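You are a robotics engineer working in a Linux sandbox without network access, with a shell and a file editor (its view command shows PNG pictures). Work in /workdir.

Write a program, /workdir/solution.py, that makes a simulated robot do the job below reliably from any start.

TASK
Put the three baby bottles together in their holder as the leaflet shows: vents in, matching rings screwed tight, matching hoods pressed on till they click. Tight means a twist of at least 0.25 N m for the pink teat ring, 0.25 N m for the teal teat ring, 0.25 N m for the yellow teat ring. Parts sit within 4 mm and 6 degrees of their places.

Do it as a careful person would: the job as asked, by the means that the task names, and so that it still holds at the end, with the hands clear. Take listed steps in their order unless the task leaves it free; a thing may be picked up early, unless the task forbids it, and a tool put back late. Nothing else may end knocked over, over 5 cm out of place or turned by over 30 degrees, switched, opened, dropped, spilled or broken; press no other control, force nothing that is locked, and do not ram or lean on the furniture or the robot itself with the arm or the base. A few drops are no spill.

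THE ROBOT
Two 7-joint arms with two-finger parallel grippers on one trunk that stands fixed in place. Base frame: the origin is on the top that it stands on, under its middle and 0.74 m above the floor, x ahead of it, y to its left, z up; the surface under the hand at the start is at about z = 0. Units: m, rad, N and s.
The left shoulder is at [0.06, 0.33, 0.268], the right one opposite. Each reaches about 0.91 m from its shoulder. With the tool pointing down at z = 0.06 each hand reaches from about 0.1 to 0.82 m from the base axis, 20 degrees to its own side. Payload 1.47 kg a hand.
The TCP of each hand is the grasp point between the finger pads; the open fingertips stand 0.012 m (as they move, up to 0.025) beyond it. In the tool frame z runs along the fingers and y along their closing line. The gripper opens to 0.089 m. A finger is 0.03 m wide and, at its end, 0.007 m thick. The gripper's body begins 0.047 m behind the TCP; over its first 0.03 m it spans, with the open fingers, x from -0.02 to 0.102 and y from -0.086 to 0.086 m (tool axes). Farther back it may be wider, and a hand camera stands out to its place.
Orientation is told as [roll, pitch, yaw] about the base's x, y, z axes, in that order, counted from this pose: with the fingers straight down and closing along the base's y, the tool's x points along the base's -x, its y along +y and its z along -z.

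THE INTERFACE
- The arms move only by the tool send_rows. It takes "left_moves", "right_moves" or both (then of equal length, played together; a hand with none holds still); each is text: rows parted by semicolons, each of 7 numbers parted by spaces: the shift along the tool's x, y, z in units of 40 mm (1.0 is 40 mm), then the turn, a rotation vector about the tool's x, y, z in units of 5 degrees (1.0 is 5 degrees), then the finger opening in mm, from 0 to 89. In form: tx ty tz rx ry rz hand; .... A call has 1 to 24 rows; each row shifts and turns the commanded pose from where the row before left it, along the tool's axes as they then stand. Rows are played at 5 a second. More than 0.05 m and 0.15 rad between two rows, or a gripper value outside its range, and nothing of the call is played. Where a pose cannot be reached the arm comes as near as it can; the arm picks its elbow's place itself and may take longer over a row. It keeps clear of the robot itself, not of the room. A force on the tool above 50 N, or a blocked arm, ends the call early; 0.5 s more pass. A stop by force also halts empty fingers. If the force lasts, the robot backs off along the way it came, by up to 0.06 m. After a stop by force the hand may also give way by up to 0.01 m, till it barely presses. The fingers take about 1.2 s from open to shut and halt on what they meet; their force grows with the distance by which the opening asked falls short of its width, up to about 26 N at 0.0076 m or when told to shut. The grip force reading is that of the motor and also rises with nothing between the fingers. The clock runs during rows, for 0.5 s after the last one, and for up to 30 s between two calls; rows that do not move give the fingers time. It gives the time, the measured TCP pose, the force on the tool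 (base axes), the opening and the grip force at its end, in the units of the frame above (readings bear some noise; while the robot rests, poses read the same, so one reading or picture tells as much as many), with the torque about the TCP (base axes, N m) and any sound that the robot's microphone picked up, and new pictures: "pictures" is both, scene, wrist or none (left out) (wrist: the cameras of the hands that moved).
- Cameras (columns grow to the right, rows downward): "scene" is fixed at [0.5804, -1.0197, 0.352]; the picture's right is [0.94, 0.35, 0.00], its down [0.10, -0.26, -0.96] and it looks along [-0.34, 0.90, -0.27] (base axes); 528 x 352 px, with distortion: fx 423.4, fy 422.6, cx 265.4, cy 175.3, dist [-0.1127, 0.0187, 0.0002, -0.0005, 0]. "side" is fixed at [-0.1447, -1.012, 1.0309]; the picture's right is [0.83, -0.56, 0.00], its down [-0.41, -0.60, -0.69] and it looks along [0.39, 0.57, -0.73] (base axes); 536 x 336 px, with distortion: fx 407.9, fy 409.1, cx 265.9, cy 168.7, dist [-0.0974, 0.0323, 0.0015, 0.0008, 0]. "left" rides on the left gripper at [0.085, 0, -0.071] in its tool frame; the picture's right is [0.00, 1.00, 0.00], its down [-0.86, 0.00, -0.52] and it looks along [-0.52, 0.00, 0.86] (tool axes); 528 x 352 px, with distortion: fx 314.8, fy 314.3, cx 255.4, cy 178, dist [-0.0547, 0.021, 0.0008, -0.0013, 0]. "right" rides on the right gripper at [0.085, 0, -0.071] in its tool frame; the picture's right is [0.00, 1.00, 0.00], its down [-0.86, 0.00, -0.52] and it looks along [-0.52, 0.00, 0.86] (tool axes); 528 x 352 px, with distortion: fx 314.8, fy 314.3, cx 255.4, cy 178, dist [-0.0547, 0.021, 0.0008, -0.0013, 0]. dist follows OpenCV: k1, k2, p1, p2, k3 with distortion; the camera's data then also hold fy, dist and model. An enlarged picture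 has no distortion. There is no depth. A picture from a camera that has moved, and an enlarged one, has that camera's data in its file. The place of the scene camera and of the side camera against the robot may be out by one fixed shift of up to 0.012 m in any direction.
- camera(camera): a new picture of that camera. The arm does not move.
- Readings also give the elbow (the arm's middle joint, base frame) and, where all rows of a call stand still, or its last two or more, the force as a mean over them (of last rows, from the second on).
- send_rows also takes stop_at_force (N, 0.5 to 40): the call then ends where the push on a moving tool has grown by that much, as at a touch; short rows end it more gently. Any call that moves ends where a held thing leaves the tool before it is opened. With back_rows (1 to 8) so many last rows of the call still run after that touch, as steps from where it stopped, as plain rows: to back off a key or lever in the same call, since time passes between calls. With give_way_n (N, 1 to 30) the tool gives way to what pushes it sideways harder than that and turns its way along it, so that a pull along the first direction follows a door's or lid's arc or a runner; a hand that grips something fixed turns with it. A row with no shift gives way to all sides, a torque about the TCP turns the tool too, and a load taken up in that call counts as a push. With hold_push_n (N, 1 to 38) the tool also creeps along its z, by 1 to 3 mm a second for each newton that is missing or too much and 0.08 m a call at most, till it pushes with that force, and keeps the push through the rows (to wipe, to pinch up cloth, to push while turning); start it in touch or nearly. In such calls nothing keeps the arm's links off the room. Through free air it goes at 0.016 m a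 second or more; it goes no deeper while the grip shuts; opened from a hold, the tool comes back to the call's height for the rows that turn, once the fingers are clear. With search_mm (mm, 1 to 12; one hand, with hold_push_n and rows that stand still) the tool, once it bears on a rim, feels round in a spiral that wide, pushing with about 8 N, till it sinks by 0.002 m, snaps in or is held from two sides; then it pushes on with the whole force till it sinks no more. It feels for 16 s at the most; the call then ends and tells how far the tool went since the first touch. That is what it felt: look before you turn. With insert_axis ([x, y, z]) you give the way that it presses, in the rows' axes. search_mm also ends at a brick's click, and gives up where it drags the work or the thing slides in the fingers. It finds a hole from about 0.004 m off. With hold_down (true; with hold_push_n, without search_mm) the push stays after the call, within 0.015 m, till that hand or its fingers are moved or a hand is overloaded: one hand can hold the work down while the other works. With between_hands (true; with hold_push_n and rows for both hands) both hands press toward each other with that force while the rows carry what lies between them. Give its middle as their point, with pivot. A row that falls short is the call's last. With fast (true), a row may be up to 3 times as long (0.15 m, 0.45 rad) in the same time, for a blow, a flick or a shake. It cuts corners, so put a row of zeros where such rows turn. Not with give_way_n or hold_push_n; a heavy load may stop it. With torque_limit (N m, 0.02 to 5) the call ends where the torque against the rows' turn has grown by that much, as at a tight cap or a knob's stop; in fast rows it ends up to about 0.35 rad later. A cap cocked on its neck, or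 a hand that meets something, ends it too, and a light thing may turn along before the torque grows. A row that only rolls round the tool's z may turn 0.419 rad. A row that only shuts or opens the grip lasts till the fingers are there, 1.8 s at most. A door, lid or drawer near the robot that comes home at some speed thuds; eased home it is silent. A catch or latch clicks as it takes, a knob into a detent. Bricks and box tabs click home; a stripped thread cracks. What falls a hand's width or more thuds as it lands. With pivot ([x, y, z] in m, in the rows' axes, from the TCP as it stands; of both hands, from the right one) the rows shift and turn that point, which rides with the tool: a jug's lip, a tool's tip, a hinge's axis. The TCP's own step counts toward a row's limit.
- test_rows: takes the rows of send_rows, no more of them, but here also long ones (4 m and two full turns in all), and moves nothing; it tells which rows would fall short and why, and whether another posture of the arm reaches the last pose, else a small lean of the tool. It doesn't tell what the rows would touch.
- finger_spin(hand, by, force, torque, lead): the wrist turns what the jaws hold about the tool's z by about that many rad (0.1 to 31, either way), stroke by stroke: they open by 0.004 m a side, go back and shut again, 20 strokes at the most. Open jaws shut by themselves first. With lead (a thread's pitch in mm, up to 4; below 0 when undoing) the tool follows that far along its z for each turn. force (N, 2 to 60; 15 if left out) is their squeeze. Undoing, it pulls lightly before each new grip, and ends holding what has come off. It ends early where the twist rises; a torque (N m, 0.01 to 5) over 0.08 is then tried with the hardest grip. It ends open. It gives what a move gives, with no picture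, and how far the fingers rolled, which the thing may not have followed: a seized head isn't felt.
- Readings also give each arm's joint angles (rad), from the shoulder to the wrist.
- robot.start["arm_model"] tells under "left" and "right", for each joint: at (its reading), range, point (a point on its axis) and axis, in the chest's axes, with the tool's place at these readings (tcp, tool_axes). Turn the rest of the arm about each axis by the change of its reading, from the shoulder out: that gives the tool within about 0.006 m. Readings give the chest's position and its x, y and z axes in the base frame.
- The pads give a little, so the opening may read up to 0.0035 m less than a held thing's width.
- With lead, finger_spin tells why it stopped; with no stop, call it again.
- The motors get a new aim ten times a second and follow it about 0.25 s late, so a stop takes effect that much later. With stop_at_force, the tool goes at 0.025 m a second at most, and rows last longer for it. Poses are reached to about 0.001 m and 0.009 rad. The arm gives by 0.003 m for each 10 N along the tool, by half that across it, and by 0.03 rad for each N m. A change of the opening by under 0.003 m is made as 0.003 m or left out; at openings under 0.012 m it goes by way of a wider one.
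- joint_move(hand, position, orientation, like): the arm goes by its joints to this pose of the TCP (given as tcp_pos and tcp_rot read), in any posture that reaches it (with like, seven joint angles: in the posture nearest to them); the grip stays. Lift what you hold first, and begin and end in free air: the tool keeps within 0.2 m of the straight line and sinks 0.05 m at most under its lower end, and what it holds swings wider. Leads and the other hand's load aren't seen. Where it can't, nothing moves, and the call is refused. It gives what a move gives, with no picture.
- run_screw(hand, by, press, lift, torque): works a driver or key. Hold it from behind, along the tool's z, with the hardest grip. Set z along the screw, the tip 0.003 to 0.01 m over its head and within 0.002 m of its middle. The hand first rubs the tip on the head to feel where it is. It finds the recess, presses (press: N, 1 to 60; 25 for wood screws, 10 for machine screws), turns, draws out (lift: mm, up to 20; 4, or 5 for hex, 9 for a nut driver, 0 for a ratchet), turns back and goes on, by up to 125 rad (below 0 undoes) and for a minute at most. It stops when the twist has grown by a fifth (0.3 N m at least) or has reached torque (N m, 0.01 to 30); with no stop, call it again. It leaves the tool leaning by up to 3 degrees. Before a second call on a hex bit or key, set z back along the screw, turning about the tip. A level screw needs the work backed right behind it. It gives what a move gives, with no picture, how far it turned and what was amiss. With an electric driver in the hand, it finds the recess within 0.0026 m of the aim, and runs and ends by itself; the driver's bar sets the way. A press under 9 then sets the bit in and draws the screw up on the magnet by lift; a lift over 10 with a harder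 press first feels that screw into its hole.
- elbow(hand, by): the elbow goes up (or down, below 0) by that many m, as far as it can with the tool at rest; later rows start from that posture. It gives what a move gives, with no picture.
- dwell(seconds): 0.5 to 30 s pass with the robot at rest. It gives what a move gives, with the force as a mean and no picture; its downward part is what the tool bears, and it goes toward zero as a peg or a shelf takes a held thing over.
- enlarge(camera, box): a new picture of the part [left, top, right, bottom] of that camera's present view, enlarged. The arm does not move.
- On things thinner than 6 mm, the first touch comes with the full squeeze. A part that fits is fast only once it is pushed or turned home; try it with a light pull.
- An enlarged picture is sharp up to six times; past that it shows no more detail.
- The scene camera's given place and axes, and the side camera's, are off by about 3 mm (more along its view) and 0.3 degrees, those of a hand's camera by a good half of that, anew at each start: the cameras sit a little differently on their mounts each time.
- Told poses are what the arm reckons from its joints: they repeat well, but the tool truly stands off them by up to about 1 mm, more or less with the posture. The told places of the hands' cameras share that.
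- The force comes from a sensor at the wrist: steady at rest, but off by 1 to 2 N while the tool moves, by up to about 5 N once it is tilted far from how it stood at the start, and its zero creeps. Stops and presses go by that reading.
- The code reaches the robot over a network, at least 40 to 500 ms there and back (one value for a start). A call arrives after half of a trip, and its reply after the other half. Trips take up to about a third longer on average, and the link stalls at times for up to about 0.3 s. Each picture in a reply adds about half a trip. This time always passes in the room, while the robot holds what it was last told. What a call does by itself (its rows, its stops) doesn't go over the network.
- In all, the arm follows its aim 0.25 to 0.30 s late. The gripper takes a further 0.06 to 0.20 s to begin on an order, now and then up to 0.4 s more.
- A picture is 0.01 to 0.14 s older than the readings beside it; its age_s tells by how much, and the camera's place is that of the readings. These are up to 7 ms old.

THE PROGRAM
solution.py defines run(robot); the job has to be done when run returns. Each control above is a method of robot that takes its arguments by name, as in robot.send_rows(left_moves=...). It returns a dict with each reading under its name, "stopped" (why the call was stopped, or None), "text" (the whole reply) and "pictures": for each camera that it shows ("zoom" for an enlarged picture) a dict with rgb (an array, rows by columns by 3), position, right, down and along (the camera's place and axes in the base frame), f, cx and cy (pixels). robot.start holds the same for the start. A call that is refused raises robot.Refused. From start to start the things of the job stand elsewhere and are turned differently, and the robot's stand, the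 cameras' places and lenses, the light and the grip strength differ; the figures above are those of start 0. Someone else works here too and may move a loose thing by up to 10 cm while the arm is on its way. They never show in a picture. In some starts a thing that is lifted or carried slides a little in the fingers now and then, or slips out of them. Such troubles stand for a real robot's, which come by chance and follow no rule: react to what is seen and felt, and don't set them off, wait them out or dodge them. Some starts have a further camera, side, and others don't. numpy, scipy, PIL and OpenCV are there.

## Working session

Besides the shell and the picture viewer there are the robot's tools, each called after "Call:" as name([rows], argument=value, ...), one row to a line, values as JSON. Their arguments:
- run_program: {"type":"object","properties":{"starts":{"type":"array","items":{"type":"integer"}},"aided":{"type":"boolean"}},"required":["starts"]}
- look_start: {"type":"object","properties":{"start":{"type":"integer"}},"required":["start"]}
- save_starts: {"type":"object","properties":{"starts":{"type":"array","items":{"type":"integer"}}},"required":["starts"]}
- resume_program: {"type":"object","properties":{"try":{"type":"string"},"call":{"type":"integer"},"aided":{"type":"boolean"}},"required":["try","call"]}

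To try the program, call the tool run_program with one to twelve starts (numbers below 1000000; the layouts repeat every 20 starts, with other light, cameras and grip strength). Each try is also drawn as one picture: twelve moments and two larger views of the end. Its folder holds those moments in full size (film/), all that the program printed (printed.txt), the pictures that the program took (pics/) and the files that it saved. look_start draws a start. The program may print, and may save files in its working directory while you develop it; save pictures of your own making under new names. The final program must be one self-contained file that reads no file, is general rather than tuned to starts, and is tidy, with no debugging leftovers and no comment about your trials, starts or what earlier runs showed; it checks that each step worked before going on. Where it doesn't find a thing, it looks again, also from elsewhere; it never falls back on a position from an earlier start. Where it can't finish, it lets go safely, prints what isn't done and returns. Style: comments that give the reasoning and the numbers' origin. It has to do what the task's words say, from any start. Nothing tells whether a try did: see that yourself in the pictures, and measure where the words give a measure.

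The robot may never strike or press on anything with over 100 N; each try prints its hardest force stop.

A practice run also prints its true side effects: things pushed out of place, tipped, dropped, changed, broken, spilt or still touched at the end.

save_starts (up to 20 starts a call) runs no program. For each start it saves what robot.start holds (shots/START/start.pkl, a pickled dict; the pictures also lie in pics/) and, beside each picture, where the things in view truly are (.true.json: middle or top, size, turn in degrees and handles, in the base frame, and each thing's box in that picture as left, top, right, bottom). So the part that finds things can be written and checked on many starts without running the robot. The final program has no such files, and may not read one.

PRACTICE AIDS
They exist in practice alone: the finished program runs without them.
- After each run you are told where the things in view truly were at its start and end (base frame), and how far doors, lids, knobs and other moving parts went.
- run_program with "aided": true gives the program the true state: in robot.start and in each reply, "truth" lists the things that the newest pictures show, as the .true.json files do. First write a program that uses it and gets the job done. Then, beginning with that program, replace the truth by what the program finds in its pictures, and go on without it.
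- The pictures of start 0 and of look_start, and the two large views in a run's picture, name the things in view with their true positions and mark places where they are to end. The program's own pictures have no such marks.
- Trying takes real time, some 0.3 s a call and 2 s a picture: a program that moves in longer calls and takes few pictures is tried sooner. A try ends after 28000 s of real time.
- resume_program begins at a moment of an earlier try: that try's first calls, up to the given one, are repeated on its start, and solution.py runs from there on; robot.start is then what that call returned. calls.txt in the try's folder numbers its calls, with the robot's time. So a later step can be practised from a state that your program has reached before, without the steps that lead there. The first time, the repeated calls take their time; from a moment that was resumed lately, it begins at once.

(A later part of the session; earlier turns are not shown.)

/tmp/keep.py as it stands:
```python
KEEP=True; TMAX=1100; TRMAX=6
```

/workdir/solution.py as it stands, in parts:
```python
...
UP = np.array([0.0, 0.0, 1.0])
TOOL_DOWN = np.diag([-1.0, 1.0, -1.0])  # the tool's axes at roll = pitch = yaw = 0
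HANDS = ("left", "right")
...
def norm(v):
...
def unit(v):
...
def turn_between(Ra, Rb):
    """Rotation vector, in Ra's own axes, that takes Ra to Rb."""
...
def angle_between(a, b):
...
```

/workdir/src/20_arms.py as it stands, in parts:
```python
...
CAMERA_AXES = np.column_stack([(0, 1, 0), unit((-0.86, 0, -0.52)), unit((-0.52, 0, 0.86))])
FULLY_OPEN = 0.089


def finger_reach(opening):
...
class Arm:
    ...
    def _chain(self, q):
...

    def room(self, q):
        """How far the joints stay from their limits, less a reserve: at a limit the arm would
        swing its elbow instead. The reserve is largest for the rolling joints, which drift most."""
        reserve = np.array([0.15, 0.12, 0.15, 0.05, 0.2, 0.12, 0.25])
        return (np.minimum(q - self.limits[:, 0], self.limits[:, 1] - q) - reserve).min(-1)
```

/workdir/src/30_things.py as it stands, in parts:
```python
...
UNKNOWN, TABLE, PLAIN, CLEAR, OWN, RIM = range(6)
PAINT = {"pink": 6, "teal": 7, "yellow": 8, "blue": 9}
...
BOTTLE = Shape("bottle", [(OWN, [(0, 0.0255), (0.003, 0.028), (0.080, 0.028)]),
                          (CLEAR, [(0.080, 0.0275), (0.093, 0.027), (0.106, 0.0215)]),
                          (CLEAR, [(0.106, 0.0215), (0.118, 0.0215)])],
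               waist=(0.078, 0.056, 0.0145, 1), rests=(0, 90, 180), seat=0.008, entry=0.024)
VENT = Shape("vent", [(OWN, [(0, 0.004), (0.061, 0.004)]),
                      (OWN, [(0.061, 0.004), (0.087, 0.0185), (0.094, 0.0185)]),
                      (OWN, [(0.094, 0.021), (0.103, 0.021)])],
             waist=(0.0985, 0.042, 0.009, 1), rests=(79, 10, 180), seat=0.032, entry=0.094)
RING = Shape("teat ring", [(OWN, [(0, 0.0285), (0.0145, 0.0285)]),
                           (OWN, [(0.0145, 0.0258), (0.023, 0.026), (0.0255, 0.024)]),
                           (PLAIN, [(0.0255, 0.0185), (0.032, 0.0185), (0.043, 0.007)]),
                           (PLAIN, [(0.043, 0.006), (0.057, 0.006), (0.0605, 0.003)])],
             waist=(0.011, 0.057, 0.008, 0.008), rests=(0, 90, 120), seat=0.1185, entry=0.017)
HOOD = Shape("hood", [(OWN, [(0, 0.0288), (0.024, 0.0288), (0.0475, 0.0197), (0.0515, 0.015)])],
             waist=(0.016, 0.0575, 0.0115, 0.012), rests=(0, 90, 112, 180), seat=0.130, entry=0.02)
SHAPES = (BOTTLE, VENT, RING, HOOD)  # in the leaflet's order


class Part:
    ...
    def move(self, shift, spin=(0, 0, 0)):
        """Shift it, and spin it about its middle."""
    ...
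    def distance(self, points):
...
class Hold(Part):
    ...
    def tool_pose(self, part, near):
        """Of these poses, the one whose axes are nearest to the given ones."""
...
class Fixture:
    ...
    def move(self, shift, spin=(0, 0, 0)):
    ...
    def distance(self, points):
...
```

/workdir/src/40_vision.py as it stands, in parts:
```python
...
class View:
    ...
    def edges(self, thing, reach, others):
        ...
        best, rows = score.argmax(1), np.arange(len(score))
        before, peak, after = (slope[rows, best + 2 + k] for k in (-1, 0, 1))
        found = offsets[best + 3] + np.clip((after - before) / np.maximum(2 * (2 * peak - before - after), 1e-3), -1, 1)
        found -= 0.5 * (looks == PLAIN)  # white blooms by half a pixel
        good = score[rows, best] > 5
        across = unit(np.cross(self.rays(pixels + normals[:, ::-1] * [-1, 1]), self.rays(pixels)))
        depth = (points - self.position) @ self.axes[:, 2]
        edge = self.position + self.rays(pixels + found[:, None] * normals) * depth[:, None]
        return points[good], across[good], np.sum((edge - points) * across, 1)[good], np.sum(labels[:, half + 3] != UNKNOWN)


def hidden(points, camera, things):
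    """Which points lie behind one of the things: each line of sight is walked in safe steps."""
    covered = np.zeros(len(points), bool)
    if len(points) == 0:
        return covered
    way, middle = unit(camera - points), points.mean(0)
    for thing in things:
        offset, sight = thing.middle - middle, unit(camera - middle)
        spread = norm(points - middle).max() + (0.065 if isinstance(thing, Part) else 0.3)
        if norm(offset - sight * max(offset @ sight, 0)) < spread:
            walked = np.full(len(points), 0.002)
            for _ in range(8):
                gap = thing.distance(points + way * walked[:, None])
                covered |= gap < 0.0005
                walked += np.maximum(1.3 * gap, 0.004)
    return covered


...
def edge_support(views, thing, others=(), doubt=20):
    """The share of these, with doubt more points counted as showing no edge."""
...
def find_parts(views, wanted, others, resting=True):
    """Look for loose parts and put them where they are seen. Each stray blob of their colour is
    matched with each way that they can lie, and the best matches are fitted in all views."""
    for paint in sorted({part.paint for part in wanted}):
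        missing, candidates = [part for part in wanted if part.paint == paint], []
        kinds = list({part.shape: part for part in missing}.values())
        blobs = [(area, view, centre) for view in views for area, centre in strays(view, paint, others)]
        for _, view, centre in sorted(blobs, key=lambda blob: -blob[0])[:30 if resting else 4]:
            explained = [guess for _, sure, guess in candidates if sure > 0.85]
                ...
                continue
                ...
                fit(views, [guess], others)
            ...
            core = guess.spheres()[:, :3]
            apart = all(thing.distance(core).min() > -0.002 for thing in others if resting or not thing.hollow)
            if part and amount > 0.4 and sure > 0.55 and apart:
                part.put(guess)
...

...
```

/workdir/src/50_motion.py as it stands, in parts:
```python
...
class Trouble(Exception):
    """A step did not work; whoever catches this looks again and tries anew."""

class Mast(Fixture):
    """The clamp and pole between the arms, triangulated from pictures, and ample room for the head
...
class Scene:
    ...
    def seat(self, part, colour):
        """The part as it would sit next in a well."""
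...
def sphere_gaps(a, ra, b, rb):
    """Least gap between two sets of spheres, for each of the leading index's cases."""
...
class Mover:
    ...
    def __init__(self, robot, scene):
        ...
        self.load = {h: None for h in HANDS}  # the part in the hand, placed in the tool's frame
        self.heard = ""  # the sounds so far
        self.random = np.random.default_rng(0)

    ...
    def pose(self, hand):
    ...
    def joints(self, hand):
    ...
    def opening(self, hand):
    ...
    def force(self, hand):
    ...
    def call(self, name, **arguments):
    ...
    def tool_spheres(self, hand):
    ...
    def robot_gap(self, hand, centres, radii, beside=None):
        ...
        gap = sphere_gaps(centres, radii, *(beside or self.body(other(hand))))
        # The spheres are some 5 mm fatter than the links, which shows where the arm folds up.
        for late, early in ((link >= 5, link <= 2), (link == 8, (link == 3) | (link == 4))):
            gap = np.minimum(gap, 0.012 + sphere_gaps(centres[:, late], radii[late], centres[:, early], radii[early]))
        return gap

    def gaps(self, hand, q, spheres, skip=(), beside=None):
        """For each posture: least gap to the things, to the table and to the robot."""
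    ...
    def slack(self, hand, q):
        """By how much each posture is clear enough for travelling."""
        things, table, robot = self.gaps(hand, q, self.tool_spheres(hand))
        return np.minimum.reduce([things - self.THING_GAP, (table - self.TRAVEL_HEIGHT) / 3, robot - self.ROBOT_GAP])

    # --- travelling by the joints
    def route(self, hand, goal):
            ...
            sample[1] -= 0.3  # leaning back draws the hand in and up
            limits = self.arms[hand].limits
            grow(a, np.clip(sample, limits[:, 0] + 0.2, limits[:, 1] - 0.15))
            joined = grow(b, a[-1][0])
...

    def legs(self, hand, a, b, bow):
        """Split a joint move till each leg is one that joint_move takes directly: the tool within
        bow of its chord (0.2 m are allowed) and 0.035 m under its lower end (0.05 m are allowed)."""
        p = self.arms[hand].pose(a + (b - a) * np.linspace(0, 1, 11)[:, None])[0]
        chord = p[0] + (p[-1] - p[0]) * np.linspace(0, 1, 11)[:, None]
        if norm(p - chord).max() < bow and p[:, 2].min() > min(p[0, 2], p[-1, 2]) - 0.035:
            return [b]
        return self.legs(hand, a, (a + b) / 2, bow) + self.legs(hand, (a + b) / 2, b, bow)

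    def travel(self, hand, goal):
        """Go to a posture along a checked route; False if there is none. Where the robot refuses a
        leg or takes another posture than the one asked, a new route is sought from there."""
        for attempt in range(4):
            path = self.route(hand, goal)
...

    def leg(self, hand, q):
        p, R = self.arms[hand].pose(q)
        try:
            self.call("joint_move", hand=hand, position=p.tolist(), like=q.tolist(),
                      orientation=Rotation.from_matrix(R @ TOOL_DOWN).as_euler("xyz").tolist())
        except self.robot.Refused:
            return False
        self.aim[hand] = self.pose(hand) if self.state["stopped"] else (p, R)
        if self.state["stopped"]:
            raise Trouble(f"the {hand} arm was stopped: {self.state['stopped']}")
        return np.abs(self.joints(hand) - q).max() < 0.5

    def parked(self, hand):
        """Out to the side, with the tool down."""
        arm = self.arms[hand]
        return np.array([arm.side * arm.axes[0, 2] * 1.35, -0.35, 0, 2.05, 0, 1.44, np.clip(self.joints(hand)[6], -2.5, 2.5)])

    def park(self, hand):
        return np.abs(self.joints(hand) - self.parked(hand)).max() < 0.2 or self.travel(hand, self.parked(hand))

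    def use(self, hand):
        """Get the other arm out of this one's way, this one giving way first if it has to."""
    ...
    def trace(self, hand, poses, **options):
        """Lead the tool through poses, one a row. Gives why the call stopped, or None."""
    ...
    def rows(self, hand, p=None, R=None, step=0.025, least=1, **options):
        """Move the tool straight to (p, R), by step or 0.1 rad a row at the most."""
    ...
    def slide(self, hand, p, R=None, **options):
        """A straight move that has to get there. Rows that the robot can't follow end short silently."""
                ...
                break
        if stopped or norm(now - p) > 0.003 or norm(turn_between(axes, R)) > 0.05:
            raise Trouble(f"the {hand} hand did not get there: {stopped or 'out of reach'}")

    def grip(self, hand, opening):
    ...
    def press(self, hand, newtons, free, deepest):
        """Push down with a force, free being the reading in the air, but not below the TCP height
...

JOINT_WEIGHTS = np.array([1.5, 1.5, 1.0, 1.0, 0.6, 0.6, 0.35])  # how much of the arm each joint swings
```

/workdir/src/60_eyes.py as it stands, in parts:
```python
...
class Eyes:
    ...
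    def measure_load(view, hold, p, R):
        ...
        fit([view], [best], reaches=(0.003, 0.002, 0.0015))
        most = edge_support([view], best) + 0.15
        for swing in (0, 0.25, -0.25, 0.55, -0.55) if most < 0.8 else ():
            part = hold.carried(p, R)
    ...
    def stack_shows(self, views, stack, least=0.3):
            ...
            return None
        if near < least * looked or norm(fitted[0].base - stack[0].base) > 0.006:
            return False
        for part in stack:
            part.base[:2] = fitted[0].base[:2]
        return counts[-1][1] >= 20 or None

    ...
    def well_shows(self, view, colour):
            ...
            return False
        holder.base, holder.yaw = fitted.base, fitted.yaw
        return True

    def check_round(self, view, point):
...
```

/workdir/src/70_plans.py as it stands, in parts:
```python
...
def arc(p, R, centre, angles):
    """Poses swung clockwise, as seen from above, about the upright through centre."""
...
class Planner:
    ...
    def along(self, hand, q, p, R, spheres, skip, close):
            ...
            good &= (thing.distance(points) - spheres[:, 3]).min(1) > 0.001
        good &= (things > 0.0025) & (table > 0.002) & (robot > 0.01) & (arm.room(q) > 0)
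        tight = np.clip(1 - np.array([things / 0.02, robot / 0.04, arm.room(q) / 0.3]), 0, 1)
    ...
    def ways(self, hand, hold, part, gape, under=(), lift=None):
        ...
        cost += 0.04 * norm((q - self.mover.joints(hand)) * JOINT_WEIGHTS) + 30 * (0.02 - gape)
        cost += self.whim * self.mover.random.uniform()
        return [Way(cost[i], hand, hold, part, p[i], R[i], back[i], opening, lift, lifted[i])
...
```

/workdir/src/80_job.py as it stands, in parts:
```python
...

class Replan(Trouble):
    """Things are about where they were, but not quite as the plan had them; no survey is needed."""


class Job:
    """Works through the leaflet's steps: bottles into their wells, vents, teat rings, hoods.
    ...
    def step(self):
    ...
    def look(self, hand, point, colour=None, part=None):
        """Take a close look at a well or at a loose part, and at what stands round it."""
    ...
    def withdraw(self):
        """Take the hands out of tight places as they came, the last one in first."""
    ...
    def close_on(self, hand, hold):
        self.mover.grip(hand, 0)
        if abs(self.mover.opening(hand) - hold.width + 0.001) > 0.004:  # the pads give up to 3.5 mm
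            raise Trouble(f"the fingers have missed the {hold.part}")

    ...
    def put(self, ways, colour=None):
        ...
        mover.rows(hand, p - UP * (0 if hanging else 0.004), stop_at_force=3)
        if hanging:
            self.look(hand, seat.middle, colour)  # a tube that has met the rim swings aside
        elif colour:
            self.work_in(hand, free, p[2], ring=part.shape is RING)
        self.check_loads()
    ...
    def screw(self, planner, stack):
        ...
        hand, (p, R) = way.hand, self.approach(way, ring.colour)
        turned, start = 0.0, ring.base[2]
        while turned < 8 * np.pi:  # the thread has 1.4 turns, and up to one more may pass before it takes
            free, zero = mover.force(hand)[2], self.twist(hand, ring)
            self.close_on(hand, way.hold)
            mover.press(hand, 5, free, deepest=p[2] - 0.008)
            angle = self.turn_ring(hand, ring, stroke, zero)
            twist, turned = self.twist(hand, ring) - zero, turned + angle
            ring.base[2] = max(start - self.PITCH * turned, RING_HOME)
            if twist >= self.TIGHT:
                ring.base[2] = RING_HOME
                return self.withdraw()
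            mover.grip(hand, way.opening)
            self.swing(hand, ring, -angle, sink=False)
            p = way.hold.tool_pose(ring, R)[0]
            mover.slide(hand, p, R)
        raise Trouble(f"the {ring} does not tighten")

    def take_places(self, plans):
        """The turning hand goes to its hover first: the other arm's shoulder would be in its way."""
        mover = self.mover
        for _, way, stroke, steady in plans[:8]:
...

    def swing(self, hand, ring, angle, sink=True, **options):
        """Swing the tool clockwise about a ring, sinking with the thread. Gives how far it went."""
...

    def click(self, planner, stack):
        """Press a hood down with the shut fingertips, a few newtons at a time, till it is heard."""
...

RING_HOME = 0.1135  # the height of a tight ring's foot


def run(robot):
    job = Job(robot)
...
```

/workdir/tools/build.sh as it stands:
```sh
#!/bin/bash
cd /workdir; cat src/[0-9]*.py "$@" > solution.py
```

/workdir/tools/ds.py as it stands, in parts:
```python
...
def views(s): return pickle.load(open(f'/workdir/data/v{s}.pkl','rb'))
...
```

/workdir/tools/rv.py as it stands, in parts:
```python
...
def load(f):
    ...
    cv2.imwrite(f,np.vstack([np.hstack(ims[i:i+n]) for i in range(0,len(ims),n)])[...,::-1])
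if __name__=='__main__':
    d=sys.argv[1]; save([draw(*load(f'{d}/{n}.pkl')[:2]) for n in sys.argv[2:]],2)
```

```bash
cd /workdir && cp -r src /tmp/src_024 && cat > /tmp/ed1.py <<'EOF'
import re
def sub(f,a,b,n=1):
    s=open('/workdir/src/'+f).read(); assert s.count(a)==n,(f,a,s.count(a)); open('/workdir/src/'+f,'w').write(s.replace(a,b))
if __name__=='__main__':
  # arms
  sub('20_arms.py','FULLY_OPEN = 0.089\n','FULLY_OPEN = 0.089\nJOINT_WEIGHTS = np.array([1.5, 1.5, 1.0, 1.0, 0.6, 0.6, 0.35])  # how much of the arm each joint swings\n')
  sub('50_motion.py','\n\nJOINT_WEIGHTS = np.array([1.5, 1.5, 1.0, 1.0, 0.6, 0.6, 0.35])  # how much of the arm each joint swings\n','')
  sub('20_arms.py','''    def room(self, q):''','''    def elbow_rise(self, q):
        """The upward share of the direction in which the elbow stands off the line from shoulder to wrist."""
        shoulder, elbow, wrist = np.swapaxes(self._chain(q)[2][:, 1::2], 0, 1)
        line = unit(wrist - shoulder)
        return unit(np.cross(line, np.cross(elbow - shoulder, line)))[:, 2]

    def room(self, q):''')
  # things
  sub('30_things.py',"SHAPES = (BOTTLE, VENT, RING, HOOD)  # in the leaflet's order\n","SHAPES = (BOTTLE, VENT, RING, HOOD)  # in the leaflet's order\nRING_HOME = 0.1135  # the height of a ring's foot once it is screwed down\n")
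  sub('80_job.py',"RING_HOME = 0.1135  # the height of a tight ring's foot\n\n\n","")
  # vision
  sub('40_vision.py','''    way, middle = unit(camera - points), points.mean(0)
''','''    way, far, middle = unit(camera - points), norm(camera - points), points.mean(0)
''')
  sub('40_vision.py','''                walked += np.maximum(1.3 * gap, 0.004)''','''                walked = np.minimum(walked + np.maximum(1.3 * gap, 0.004), far)''')
  sub('40_vision.py','''        return points[good], across[good], np.sum((edge - points) * across, 1)[good], np.sum(labels[:, half + 3] != UNKNOWN)''',
  '''        # A teat's outline is lost against a white background.
        lost = (looks == PLAIN) & inside[:, half + 3] & isinstance(thing, Part)
        looked = np.sum((labels[:, half + 3] != UNKNOWN) & ~lost)
        return points[good], across[good], np.sum((edge - points) * across, 1)[good], looked''')
  sub('40_vision.py','''            apart = all(thing.distance(core).min() > -0.002 for thing in others if resting or not thing.hollow)''',
  '''            apart = all(thing.distance(core).min() > -0.002 for thing in others
                        if not (guess.hollow and thing.paint == PAINT["blue"]) and (resting or not thing.hollow))''')
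  # eyes
  sub('60_eyes.py','''        most = edge_support([view], best) + 0.15
        for swing in (0, 0.25, -0.25, 0.55, -0.55) if most < 0.8 else ():''','''        most = max(edge_support([view], best) + 0.2, 0.5)  # a change has to fit clearly better
        for swing in (0, 0.25, -0.25, 0.55, -0.55) if most < 0.9 else ():''')
  sub('60_eyes.py','''        if near < least * looked or norm(fitted[0].base - stack[0].base) > 0.006:
            return False
        for part in stack:
            part.base[:2] = fitted[0].base[:2]
''','''        shift = (fitted[0].base - stack[0].base) * [1, 1, 0]
        if len(views) == 1:  # the more one view slants, the less it tells about the distance
            sight = unit(stack[-1].middle - views[0].position) * [1, 1, 0]
            shift -= sight * (shift @ sight)
        if near < least * looked or norm(shift) > 0.006:
            return False
        for part in stack:
            part.base = part.base + shift
''')
  sub('60_eyes.py','''        holder.base, holder.yaw = fitted.base, fitted.yaw
        return True
''','''        if not scene.stacks[colour]:
            holder.base, holder.yaw = fitted.base, fitted.yaw
        return True
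''')
  # motion
  sub('80_job.py','''class Replan(Trouble):
    """Things are about where they were, but not quite as the plan had them; no survey is needed."""


''','')
  sub('50_motion.py','''class Mast(Fixture):''','''class Replan(Trouble):
    """Things are about where they were, but the plan won't do; no survey is needed."""


class Mast(Fixture):''')
  sub('50_motion.py','''        self.heard = ""  # the sounds so far
''','''        self.unreached = {h: [] for h in HANDS}  # postures from which the robot would not go on
        self.heard = ""  # the sounds so far
''')
  sub('50_motion.py','''        # The spheres are some 5 mm fatter than the links, which shows where the arm folds up.
        for late, early in ((link >= 5, link <= 2), (link == 8, (link == 3) | (link == 4))):
            gap = np.minimum(gap, 0.012 + sphere_gaps(centres[:, late], radii[late], centres[:, early], radii[early]))
''','''        # The spheres are some 5 mm fatter than the links, which shows where the arm folds up;
        # from its own column, though, the robot keeps 10 mm more than they do.
        for late, early, leeway in ((link >= 5, link <= 1, -0.003), (link >= 5, link == 2, 0.012),
                                    (link == 8, (link == 3) | (link == 4), 0.012)):
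            gap = np.minimum(gap, leeway + sphere_gaps(centres[:, late], radii[late], centres[:, early], radii[early]))
''')
  sub('50_motion.py','''        """By how much each posture is clear enough for travelling."""
        things, table, robot = self.gaps(hand, q, self.tool_spheres(hand))
        return np.minimum.reduce([things - self.THING_GAP, (table - self.TRAVEL_HEIGHT) / 3, robot - self.ROBOT_GAP])
''','''        """By how much each posture is clear enough for travelling. The elbow has to be up, too:
        joint_move swaps a posture in which it rises by less than about a quarter for another one."""
        things, table, robot = self.gaps(hand, q, self.tool_spheres(hand))
        return np.minimum.reduce([things - self.THING_GAP, (table - self.TRAVEL_HEIGHT) / 3, robot - self.ROBOT_GAP,
                                  (self.arms[hand].elbow_rise(q) - 0.28) / 10])
''')
  sub('50_motion.py','''            limits = self.arms[hand].limits
''','''            sample[5] = max(sample[5], min(start[5], goal[5], 0.4))  # the wrist is not flipped without need
            limits = self.arms[hand].limits
''')
  s=open('/workdir/src/50_motion.py').read()
  a=s.index('    def legs(self'); b=s.index('    def travel(self')
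  s=s[:a]+'''    def legs(self, hand, a, b, bow):
        """Split a joint move till each leg is one that joint_move takes as it is: the tool within
        bow of its chord (0.2 m are allowed) and 0.035 m under its lower end (0.05 m are allowed).
        It also tips a load the shortest way from its first slant to its last, whatever the joints do."""
        share = np.linspace(0, 1, 11)[:, None]
        p, R = self.arms[hand].pose(a + (b - a) * share)
        chord, slant = (x[0] + (x[-1] - x[0]) * share for x in (p, R[:, 2]))
        if (norm(p - chord).max() < bow and p[:, 2].min() > min(p[0, 2], p[-1, 2]) - 0.035
                and not (self.load[hand] and (angle_between(R[:, 2], slant).max() > 0.08 or abs(b[6] - a[6]) > 2.5))):
            return [b]
        return self.legs(hand, a, (a + b) / 2, bow) + self.legs(hand, (a + b) / 2, b, bow)

'''+s[b:]
  a=s.index('    def leg(self'); b=s.index('    def parked(self')
  s=s[:a]+'''    def leg(self, hand, q):
        """One joint move. With a load the robot refuses some, near a straight wrist; the tool is then
        led along the same path by rows. Tells whether the arm has come to about that posture."""
        arm, start = self.arms[hand], self.joints(hand)
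        p, R = arm.pose(q)
        try:
            self.call("joint_move", hand=hand, position=p.tolist(), like=q.tolist(),
                      orientation=Rotation.from_matrix(R @ TOOL_DOWN).as_euler("xyz").tolist())
        except self.robot.Refused:
            if not self.load[hand]:
                return False
            count = int(np.abs(q - start) @ [1, 1, 1, 1, 0.4, 0.4, 0.4] / 0.04) + 2  # within a row's limits
            self.trace(hand, list(zip(*arm.pose(np.linspace(start, q, count)[1:]))))
        now, axes = self.pose(hand)
        there = not self.state["stopped"] and norm(now - p) < 0.005 and norm(turn_between(axes, R)) < 0.05
        self.aim[hand] = (p, R) if there else (now, axes)
        if self.state["stopped"]:
            raise Trouble(f"the {hand} arm was stopped: {self.state['stopped']}")
        return there and np.abs(self.joints(hand) - q).max() < 0.5

'''+s[b:]
  open('/workdir/src/50_motion.py','w').write(s)
  sub('50_motion.py','''        if stopped or norm(now - p) > 0.003 or norm(turn_between(axes, R)) > 0.05:
            raise Trouble(f"the {hand} hand did not get there: {stopped or 'out of reach'}")
''','''        if stopped:
            raise Trouble(f"the {hand} hand was stopped: {stopped}")
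        if norm(now - p) > 0.003 or norm(turn_between(axes, R)) > 0.05:
            self.unreached[hand].append(self.joints(hand))
            raise Replan(f"the {hand} hand can't get there")
''')
  # plans
  sub('70_plans.py','''        good &= (things > 0.0025)''','''        for posture in mover.unreached[hand]:
            good &= np.abs(q - posture).max(1) > 0.25
        good &= (things > 0.0025)''')
  sub('70_plans.py','''        cost += self.whim * self.mover.random.uniform()''','''        cost += 0.5 * (q[:, 5] < 0.3) + self.whim * self.mover.random.uniform()''')
  # job
  sub('80_job.py','''        if abs(self.mover.opening(hand) - hold.width + 0.001) > 0.004:  # the pads give up to 3.5 mm
''','''        # The pads give up to 3.5 mm, and a hood's thin wall as much again.
        if not 0.85 * hold.width - 0.003 < self.mover.opening(hand) < hold.width + 0.003:
''')
  sub('80_job.py','''        if hanging:
            self.look(hand, seat.middle, colour)  # a tube that has met the rim swings aside
        elif colour:
''','''        if colour and not hanging:
''')
  s=open('/workdir/src/80_job.py').read()
  a=s.index('        turned, start = 0.0, ring.base[2]'); b=s.index('    def take_places')
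  s=s[:a]+'''        turned, start = 0.0, ring.base[2]
        while turned < 8 * np.pi:  # the thread has 1.4 turns, and up to one more may pass before it takes
            free, zero = mover.force(hand)[2], self.twist(hand, ring)
            self.close_on(hand, way.hold)
            mover.press(hand, 5, free, deepest=p[2] - 0.008)
            angle, tight = self.turn_ring(hand, ring, stroke, zero)
            turned += angle
            ring.base[2] = RING_HOME if tight else max(start - self.PITCH * turned, RING_HOME)
            if tight:
                return self.withdraw()
            mover.grip(hand, way.opening)
            p = way.hold.tool_pose(ring, R)[0]
            back = arc(p, R, ring.base, np.linspace(angle, 0, int(abs(angle) / 0.12) + 2))
            if mover.trace(hand, list(zip(*back)), stop_at_force=8):
                raise Trouble(f"the {hand} hand has met something by the {ring}")
            if norm(mover.pose(hand)[0] - p) > 0.002:
                mover.slide(hand, p, R)
        raise Trouble(f"the {ring} does not tighten")

'''+s[b:]
  a=s.index('    def swing(self'); b=s.index('    def click(self')
  s=s[:a]+'''    def swing(self, hand, ring, angle, **options):
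        """Swing the tool clockwise about a ring, sinking with the thread. Gives how far it went."""
        mover = self.mover
        before, angles = mover.pose(hand)[1], np.linspace(0, angle, int(angle / 0.1) + 2)[1:]
        p, R = arc(*mover.aim[hand], ring.base, angles)
        stopped = mover.trace(hand, list(zip(p - UP * self.PITCH * angles[:, None], R)), **options)
        if (stopped and "torque" not in stopped) or mover.opening(hand) < RING.waist[1] - 0.004:
            raise Trouble(f"the grip on the {ring} is lost")
        return -(before @ turn_between(before, mover.pose(hand)[1]))[2]

    def turn_ring(self, hand, ring, stroke, zero):
        """One stroke; gives how far it went and whether the ring is tight. Once the ring is down, the
        twist grows by 0.08 N m for each 0.1 rad, which is as far as a stop overruns, so the last of it
        is done in small steps. A stop also slackens the arm: the twist tells only after such a step."""
        turned, easy = 0.0, 1
        while turned < stroke - 0.03:
            if easy > 1:
                angle, easy = self.swing(hand, ring, stroke - turned, torque_limit=0.08), 0
            else:
                angle, twist = self.swing(hand, ring, 0.04), self.twist(hand, ring) - zero
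                if twist >= self.TIGHT:
                    return turned + angle, True
                easy = easy + 1 if twist < 0.11 else 0
            turned += angle
            if angle < 0.005:  # the arm is at the end of its reach
                break
        return turned, False

'''+s[b:]
  open('/workdir/src/80_job.py','w').write(s)
EOF
python /tmp/ed1.py && tools/build.sh && python -m pyflakes solution.py 2>/dev/null; python -c "import solution"; grep -n "turned < 8" -A3 src/80_job.py
```

```text
251:        while turned < 8 * np.pi:  # the thread has 1.4 turns, and up to one more may pass before it takes
252-            free, zero = mover.force(hand)[2], self.twist(hand, ring)
253-            self.close_on(hand, way.hold)
254-            mover.press(hand, 5, free, deepest=p[2] - 0.008)
```

```bash
cd /workdir && python - <<'EOF'
import sys; sys.path.insert(0,'/tmp')
from ed1 import sub
sub('80_job.py','''        while turned < 8 * np.pi:  # the thread has 1.4 turns, and up to one more may pass before it takes
''','''        # The thread has 1.4 turns, and up to one more may pass before it takes.
        for _ in range(int(6 * np.pi / stroke) + 3):
''')
EOF
echo 'KEEP=True; TMAX=2200; TRMAX=8' > /tmp/keep.py; tools/build.sh tools/x_log.py /tmp/keep.py; python -c "import solution"; df -h /workdir | tail -1; du -sh runs
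```

```text
/dev/vda        252G  3.3G   78G   5% /
1.6G	runs
```

Call:
run_program(starts=[0,3,6,7,9,12], aided=true)

```text
start 0: the program ran to its end; ended at 956 s after 634 calls; force stops 0; side effects: none; picture: runs/030_start0/film.png
truly, at the start (base frame, m): bottle holder middle [0.313, -0.167, 0.016], turned -88.0 degrees; pink bottle middle [0.358, 0.124, 0.059], turned 72.0 degrees; vent tube middle [0.555, 0.246, 0.013], turned -32.0 degrees; teal bottle middle [0.243, 0.066, 0.059], turned 41.0 degrees; vent tube middle [0.43, -0.093, 0.013], turned 143.0 degrees; yellow bottle middle [0.165, -0.072, 0.059], turned 65.0 degrees; vent tube middle [0.517, -0.163, 0.013], turned -169.0 degrees; pink teat ring middle [0.076, -0.432, 0.031], turned -81.0 degrees; pink bottle hood middle [0.411, -0.531, 0.026], turned 150.0 degrees; teal teat ring middle [0.446, -0.421, 0.031], turned 90.0 degrees; teal bottle hood middle [0.169, -0.407, 0.026], turned -88.0 degrees; yellow teat ring middle [0.133, -0.169, 0.031], turned -109.0 degrees; yellow bottle hood middle [0.25, -0.503, 0.026], turned 56.0 degrees; vent stand middle [0.457, 0.115, 0.052], turned -88.0 degrees; leaflet middle [0.666, -0.167, 0.133], turned -90.0 degrees
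truly, at the end (base frame, m): bottle holder middle [0.313, -0.167, 0.016], turned -87.0 degrees; pink bottle middle [0.31, -0.081, 0.067], turned 55.0 degrees; vent tube middle [0.318, -0.252, 0.083], turned -64.0 degrees; teal bottle middle [0.314, -0.167, 0.067], turned 41.0 degrees; vent tube middle [0.31, -0.081, 0.083], turned -89.0 degrees; yellow bottle middle [0.318, -0.253, 0.067], turned 66.0 degrees; vent tube middle [0.314, -0.167, 0.083], turned -72.0 degrees; pink teat ring middle [0.31, -0.081, 0.143], turned -132.0 degrees; pink bottle hood middle [0.31, -0.081, 0.155], turned -135.0 degrees; teal teat ring middle [0.314, -0.167, 0.143], turned -23.0 degrees; teal bottle hood middle [0.314, -0.167, 0.155], turned -134.0 degrees; yellow teat ring middle [0.318, -0.253, 0.143], turned 78.0 degrees; yellow bottle hood middle [0.318, -0.253, 0.155], turned 161.0 degrees
t=956 cpu=58 calls=634 pics=104 All three bottles are put together.

start 3: the program ran to its end; ended at 1060 s after 667 calls; force stops 0; side effects: none; picture: runs/030_start3/film.png
truly, at the start (base frame, m): bottle holder middle [0.315, -0.122, 0.016], turned 91.0 degrees; pink bottle middle [0.456, -0.107, 0.059], turned -134.0 degrees; vent tube middle [0.436, -0.002, 0.013], turned -106.0 degrees; teal bottle middle [0.363, 0.359, 0.059], turned 26.0 degrees; vent tube middle [0.29, 0.228, 0.013], turned -146.0 degrees; yellow bottle middle [0.203, -0.047, 0.059], turned 41.0 degrees; vent tube middle [0.254, 0.156, 0.013], turned 89.0 degrees; pink teat ring middle [0.15, -0.156, 0.031], turned 58.0 degrees; pink bottle hood middle [0.449, -0.252, 0.026], turned 90.0 degrees; teal teat ring middle [0.358, -0.361, 0.031], turned -109.0 degrees; teal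 bottle hood middle [0.498, -0.36, 0.026], turned 177.0 degrees; yellow teat ring middle [0.195, -0.314, 0.031], turned -13.0 degrees; yellow bottle hood middle [0.129, -0.523, 0.026], turned -97.0 degrees; vent stand middle [0.415, 0.15, 0.052], turned -90.0 degrees; leaflet middle [0.68, -0.159, 0.133], turned -92.0 degrees
truly, at the end (base frame, m): bottle holder middle [0.316, -0.122, 0.016], turned 91.0 degrees; pink bottle middle [0.317, -0.209, 0.067], turned -148.0 degrees; vent tube middle [0.315, -0.036, 0.083], turned 74.0 degrees; teal bottle middle [0.316, -0.122, 0.067], turned -34.0 degrees; vent tube middle [0.316, -0.122, 0.083], turned -78.0 degrees; yellow bottle middle [0.315, -0.036, 0.067], turned 55.0 degrees; vent tube middle [0.317, -0.209, 0.083], turned -69.0 degrees; pink teat ring middle [0.317, -0.209, 0.143], turned -143.0 degrees; pink bottle hood middle [0.317, -0.209, 0.155], turned 86.0 degrees; teal teat ring middle [0.316, -0.122, 0.143], turned 108.0 degrees; teal bottle hood middle [0.316, -0.122, 0.155], turned -138.0 degrees; yellow teat ring middle [0.315, -0.036, 0.143], turned -156.0 degrees; yellow bottle hood middle [0.315, -0.036, 0.155], turned 23.0 degrees
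t=1060 cpu=56 calls=667 pics=106 the pink hood is a little off. | All three bottles are put together.

start 6: the program ran to its end; ended at 1025 s after 625 calls; force stops 0; side effects: none; picture: runs/030_start6/film.png
truly, at the start (base frame, m): bottle holder middle [0.326, -0.152, 0.016], turned -95.0 degrees; pink bottle middle [0.159, 0.178, 0.059], turned -33.0 degrees; vent tube middle [0.49, 0.257, 0.013], turned 112.0 degrees; teal bottle middle [0.338, 0.306, 0.059], turned 22.0 degrees; vent tube middle [0.184, 0.011, 0.013], turned 44.0 degrees; yellow bottle middle [0.456, -0.123, 0.059], turned -6.0 degrees; vent tube middle [0.23, -0.089, 0.013], turned -39.0 degrees; pink teat ring middle [0.344, -0.438, 0.031], turned -117.0 degrees; pink bottle hood middle [0.471, -0.252, 0.026], turned -6.0 degrees; teal teat ring middle [0.196, -0.395, 0.031], turned 138.0 degrees; teal bottle hood middle [0.509, -0.441, 0.026], turned 52.0 degrees; yellow teat ring middle [0.097, -0.504, 0.031], turned -137.0 degrees; yellow bottle hood middle [0.381, -0.576, 0.026], turned -1.0 degrees; vent stand middle [0.444, 0.115, 0.052], turned -107.0 degrees; leaflet middle [0.664, -0.032, 0.133], turned -88.0 degrees
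truly, at the end (base frame, m): bottle holder middle [0.327, -0.152, 0.016], turned -95.0 degrees; pink bottle middle [0.335, -0.065, 0.067], turned 28.0 degrees; vent tube middle [0.32, -0.237, 0.083], turned -55.0 degrees; teal bottle middle [0.327, -0.151, 0.067], turned -39.0 degrees; vent tube middle [0.328, -0.151, 0.083], turned -42.0 degrees; yellow bottle middle [0.32, -0.237, 0.067], turned -22.0 degrees; vent tube middle [0.335, -0.065, 0.083], turned 96.0 degrees; pink teat ring middle [0.335, -0.065, 0.143], turned 115.0 degrees; pink bottle hood middle [0.335, -0.065, 0.155], turned 26.0 degrees; teal teat ring middle [0.327, -0.151, 0.143], turned 9.0 degrees; teal bottle hood middle [0.327, -0.151, 0.155], turned 113.0 degrees; yellow teat ring middle [0.32, -0.237, 0.143], turned 155.0 degrees; yellow bottle hood middle [0.32, -0.237, 0.155], turned 74.0 degrees
t=1025 cpu=52 calls=625 pics=100 the pink hood is a little off. | All three bottles are put together.

start 7: the program ran to its end; ended at 1077 s after 688 calls; force stops 0; side effects: none; picture: runs/030_start7/film.png
truly, at the start (base frame, m): bottle holder middle [0.289, 0.147, 0.016], turned -174.0 degrees; pink bottle middle [0.263, 0.307, 0.059], turned 74.0 degrees; vent tube middle [0.493, 0.376, 0.013], turned 158.0 degrees; teal bottle middle [0.162, 0.455, 0.059], turned 74.0 degrees; vent tube middle [0.271, 0.563, 0.013], turned -7.0 degrees; yellow bottle middle [0.374, 0.544, 0.059], turned 88.0 degrees; vent tube middle [0.333, -0.064, 0.013], turned -145.0 degrees; pink teat ring middle [0.419, -0.137, 0.031], turned -174.0 degrees; pink bottle hood middle [0.464, 0.005, 0.026], turned -92.0 degrees; teal teat ring middle [0.101, -0.123, 0.031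], turned -138.0 degrees; teal bottle hood middle [0.334, -0.362, 0.026], turned 31.0 degrees; yellow teat ring middle [0.165, 0.004, 0.031], turned -58.0 degrees; yellow bottle hood middle [0.163, -0.25, 0.026], turned 71.0 degrees; vent stand middle [0.415, 0.35, 0.052], turned -90.0 degrees; leaflet middle [0.662, 0.017, 0.133], turned -84.0 degrees
truly, at the end (base frame, m): bottle holder middle [0.289, 0.147, 0.016], turned -174.0 degrees; pink bottle middle [0.375, 0.155, 0.067], turned 58.0 degrees; vent tube middle [0.203, 0.14, 0.083], turned -155.0 degrees; teal bottle middle [0.289, 0.148, 0.067], turned -2.0 degrees; vent tube middle [0.29, 0.148, 0.083], turned -150.0 degrees; yellow bottle middle [0.203, 0.139, 0.067], turned 14.0 degrees; vent tube middle [0.375, 0.155, 0.083], turned -119.0 degrees; pink teat ring middle [0.375, 0.155, 0.143], turned 29.0 degrees; pink bottle hood middle [0.375, 0.155, 0.155], turned -78.0 degrees; teal teat ring middle [0.289, 0.148, 0.143], turned 9.0 degrees; teal bottle hood middle [0.289, 0.148, 0.155], turned 75.0 degrees; yellow teat ring middle [0.203, 0.139, 0.143], turned 116.0 degrees; yellow bottle hood middle [0.203, 0.139, 0.155], turned 71.0 degrees
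t=1076 cpu=61 calls=688 pics=123 the pink teat ring is not where it was. | the teal teat ring has slipped out. | the pink hood is a little off. | All three bottles are put together.

start 9: the program ran to its end; ended at 1055 s after 656 calls; force stops 0; side effects: none; picture: runs/030_start9/film.png
truly, at the start (base frame, m): bottle holder middle [0.333, -0.123, 0.016], turned -86.0 degrees; pink bottle middle [0.301, 0.117, 0.059], turned 90.0 degrees; vent tube middle [0.37, 0.318, 0.013], turned -114.0 degrees; teal bottle middle [0.178, 0.277, 0.059], turned -131.0 degrees; vent tube middle [0.199, -0.066, 0.013], turned 49.0 degrees; yellow bottle middle [0.23, 0.03, 0.059], turned -165.0 degrees; vent tube middle [0.398, 0.237, 0.015], turned 93.0 degrees; pink teat ring middle [0.168, -0.412, 0.031], turned 92.0 degrees; pink bottle hood middle [0.195, -0.514, 0.026], turned 102.0 degrees; teal teat ring middle [0.219, -0.264, 0.031], turned 9.0 degrees; teal bottle hood middle [0.401, -0.485, 0.026], turned 118.0 degrees; yellow teat ring middle [0.429, -0.381, 0.031], turned -29.0 degrees; yellow bottle hood middle [0.451, -0.089, 0.026], turned 171.0 degrees; vent stand middle [0.437, 0.146, 0.052], turned -87.0 degrees; leaflet middle [0.692, -0.137, 0.133], turned -89.0 degrees
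truly, at the end (base frame, m): bottle holder middle [0.334, -0.123, 0.016], turned -86.0 degrees; pink bottle middle [0.329, -0.037, 0.067], turned 76.0 degrees; vent tube middle [0.329, -0.037, 0.083], turned -97.0 degrees; teal bottle middle [0.334, -0.123, 0.067], turned -161.0 degrees; vent tube middle [0.34, -0.209, 0.083], turned -74.0 degrees; yellow bottle middle [0.34, -0.21, 0.067], turned -164.0 degrees; vent tube middle [0.335, -0.123, 0.083], turned 154.0 degrees; pink teat ring middle [0.329, -0.037, 0.143], turned -3.0 degrees; pink bottle hood middle [0.329, -0.037, 0.155], turned -153.0 degrees; teal teat ring middle [0.334, -0.123, 0.143], turned -119.0 degrees; teal bottle hood middle [0.334, -0.123, 0.155], turned -166.0 degrees; yellow teat ring middle [0.34, -0.21, 0.143], turned -157.0 degrees; yellow bottle hood middle [0.34, -0.21, 0.155], turned 156.0 degrees
t=1055 cpu=61 calls=656 pics=104 the pink hood is a little off. | the pink hood is a little off. | the teal hood is a little off. | the yellow hood is a little off. | All three bottles are put together.

start 12: the program ran to its end; ended at 1027 s after 574 calls; force stops 0; side effects: none; picture: runs/030_start12/film.png
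truly, at the start (base frame, m): bottle holder middle [0.235, -0.058, 0.016], turned 158.0 degrees; pink bottle middle [0.456, -0.066, 0.059], turned 9.0 degrees; vent tube middle [0.297, 0.363, 0.057], turned -122.0 degrees; teal bottle middle [0.082, 0.202, 0.059], turned 36.0 degrees; vent tube middle [0.274, 0.3, 0.015], turned -82.0 degrees; yellow bottle middle [0.184, 0.104, 0.059], turned -37.0 degrees; vent tube middle [0.449, 0.296, 0.013], turned 20.0 degrees; pink teat ring middle [0.086, -0.501, 0.031], turned -134.0 degrees; pink bottle hood middle [0.434, -0.359, 0.026], turned 112.0 degrees; teal teat ring middle [0.235, -0.375, 0.031], turned -177.0 degrees; teal bottle hood middle [0.332, -0.532, 0.026], turned 29.0 degrees; yellow teat ring middle [0.309, -0.263, 0.031], turned 108.0 degrees; yellow bottle hood middle [0.192, -0.267, 0.026], turned -140.0 degrees; vent stand middle [0.314, 0.243, 0.052], turned -95.0 degrees; leaflet middle [0.627, -0.016, 0.133], turned -86.0 degrees
truly, at the end (base frame, m): bottle holder middle [0.235, -0.058, 0.016], turned 158.0 degrees; pink bottle middle [0.315, -0.09, 0.067], turned 8.0 degrees; vent tube middle [0.236, -0.058, 0.083], turned -146.0 degrees; teal bottle middle [0.236, -0.058, 0.067], turned 65.0 degrees; vent tube middle [0.155, -0.028, 0.084], turned -134.0 degrees; yellow bottle middle [0.154, -0.028, 0.067], turned -22.0 degrees; vent tube middle [0.316, -0.09, 0.083], turned -111.0 degrees; pink teat ring middle [0.315, -0.09, 0.143], turned 158.0 degrees; pink bottle hood middle [0.434, -0.359, 0.026], turned 112.0 degrees; teal teat ring middle [0.236, -0.058, 0.143], turned 74.0 degrees; teal bottle hood middle [0.332, -0.532, 0.026], turned 29.0 degrees; yellow teat ring middle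 [0.297, -0.356, 0.019], turned -34.0 degrees; yellow bottle hood middle [0.192, -0.267, 0.026], turned -140.0 degrees
t=1026 cpu=66 calls=574 pics=116 the teal bottle is not in its place. | the blue vent is a little off. | the teal teat ring is not where it was. | the left arm was stopped: stopped (left hand): the held thing left the tool; the commanded pose is now the mea | the yellow teat ring has slipped out. | edge])[:, None]
             ~~~~^^^^^^
IndexError: index 1 is out of bounds for axis 0 with size 1
```

View /workdir/runs/030_start0/film.png

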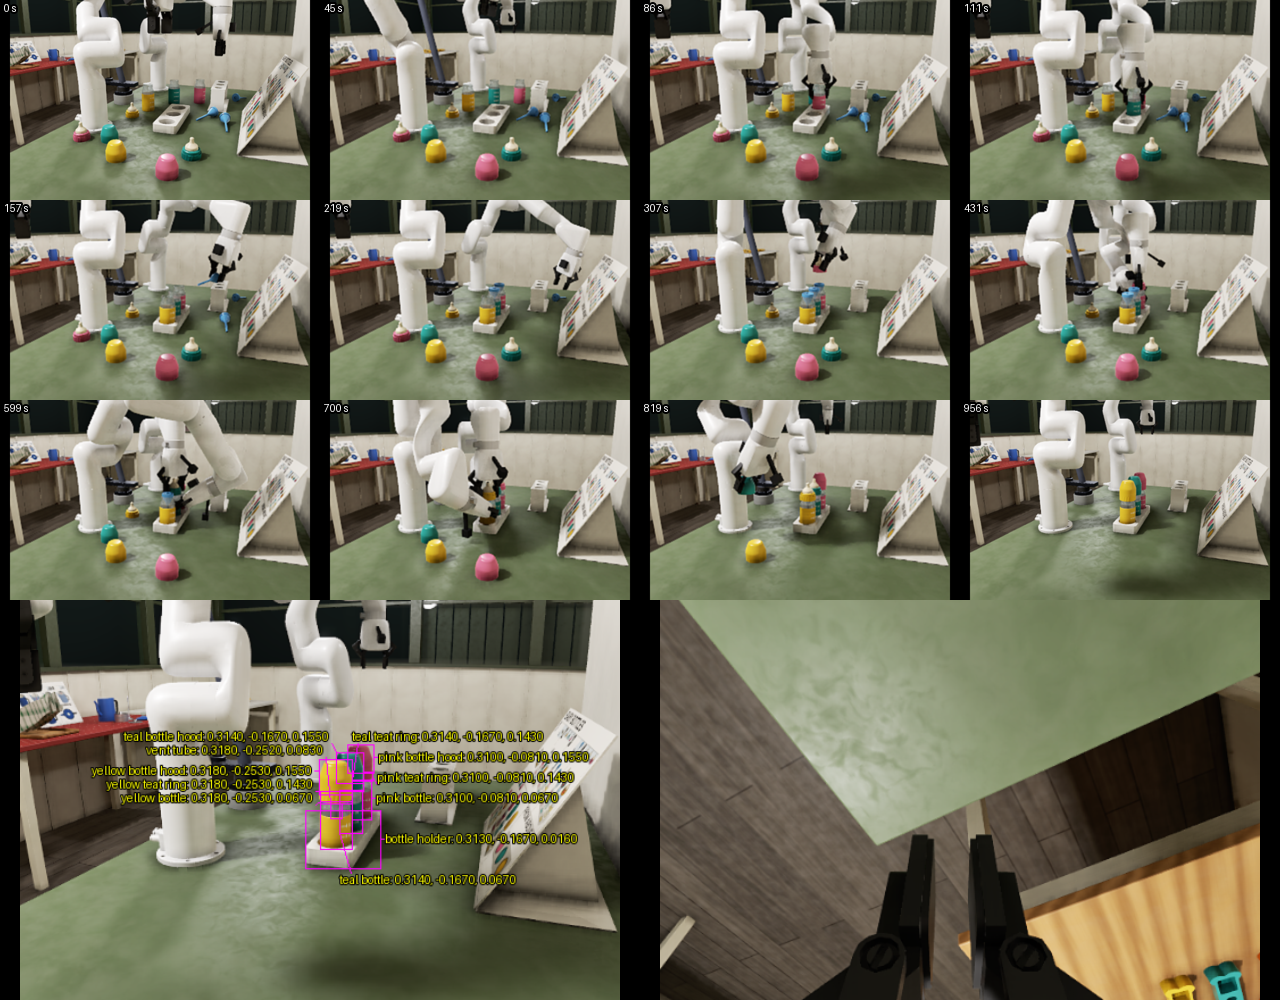

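```bash
cd /workdir; tail -32 runs/030_start12/log.txt | cut -c1-150 | grep -v "\^\^\|~~"; awk '/ put .*hood/{n++} n==1||n==2' runs/030_start9/log.txt | cut -c1-190 | head -40
```

```text
1026.4    66 #574   surveyed 27 unseen ['yellow teat ring'] {'pink': 3, 'teal': 3, 'yellow': 2} ['pink', 'teal', 'yellow']
1026.4    66 #574   err [-0.1 -0.8] dyaw 0.7 ['[ 0.2 -0.6  0. ] tilt 0/0', '[-0.5 -0.1  0. ] tilt 0/0', '[ 0.7 -0.1  0. ] tilt 0/0', '[-0.8 -0.6  0.5]
1026.4    66 #574 Traceback (most recent call last):
  File "solution.py", line 2110, in run
    try: job.work(); job.finish()
  File "solution.py", line 1732, in work
    self.eyes.survey()
  File "solution.py", line 2075, in _sv
    try: _survey(self)
  File "solution.py", line 1294, in survey
    self.search(views)
  File "solution.py", line 1390, in search
    find_parts(views, self.missing(), self.scene.things())
  File "solution.py", line 849, in find_parts
    fit(views, [guess], others)
  File "solution.py", line 725, in fit
    points, across, offset, _ = view.edges(thing, reach, (*things, *others))
  File "solution.py", line 647, in edges
    points, pixels, normals, looks = self.outline(thing)
  File "solution.py", line 627, in outline
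    back = ((ends[edge] - along) / lengths[edge])[:, None]
IndexError: index 1 is out of bounds for axis 0 with size 1

 815.5    49 #476 put right pink hood lean -15 cost 0.2 at [ 0.3301 -0.0353  0.1585] pink
 818.7    49 #478     rows r 1  [0.3302, -0.0352, 0.2287] F [-0.4, -0.2, -0.1] Tz 0.04 op 0.0515  
 819.5    49 #479    load pink hood moved [-4.   0.3  6.9] 11.5 deg sup 0.77 err [-1.4 -2.7 -4.8] tilt 12/0
 819.5    49 #479    look 60 pink teat ring moved [ 0.9 -0.5  0. ] ev 0.87/0.90 edge 151/162 err [ 0.8 -0.3  0.8] tilt 0/0
 819.5    49 #479 PRINT Trouble: the pink hood is a little off.
 819.5    49 #479    at ['step', 'deliver', 'g', 'put', 'corrected']
 819.5    49 #480     rows r 1  [0.3302, -0.0352, 0.2287] F [-0.5, -0.2, -0.2] Tz 0.04 op 0.0515  
 820.8    49 #480 put right pink hood lean -15 cost 0.0 at [ 0.332  -0.0341  0.1655] pink
 822.1    49 #482     rows r 1  [0.3323, -0.0339, 0.236] F [0.0, 0.0, -0.2] Tz 0.01 op 0.0515  
 823.0    49 #483    load pink hood moved [ 0.   0.  -0.3] 0.4 deg sup 0.74 err [-1.  -2.  -4.5] tilt 0/11
 823.0    49 #483    look 61 pink teat ring moved [-0.  -0.1  0. ] ev 0.69/0.75 edge 114/118 err [ 0.7 -0.4  0.8] tilt 0/0
 823.0    49 #484     rows r 2  [0.3321, -0.0348, 0.1973] F [-0.4, -0.1, -0.4] Tz 0.02 op 0.0549  
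 824.4    49 #485    load pink hood moved [ 3.1  0.  -4.7] 7.8 deg sup 0.61 err [ 0.2 -0.5 -0.8] tilt 8/11
 824.4    50 #485    look 62 pink teat ring moved [ 0.1 -0.1  0. ] ev 0.40/0.78 edge 88/93 err [ 0.8 -0.5  0.8] tilt 0/0
 824.4    50 #485 PRINT Trouble: the pink hood is a little off.
 824.4    50 #485    at ['step', 'deliver', 'g', 'put', 'corrected']
 824.4    50 #486     rows r 2  [0.3317, -0.0344, 0.2358] F [-0.3, 0.0, -0.2] Tz 0.01 op 0.058  
```

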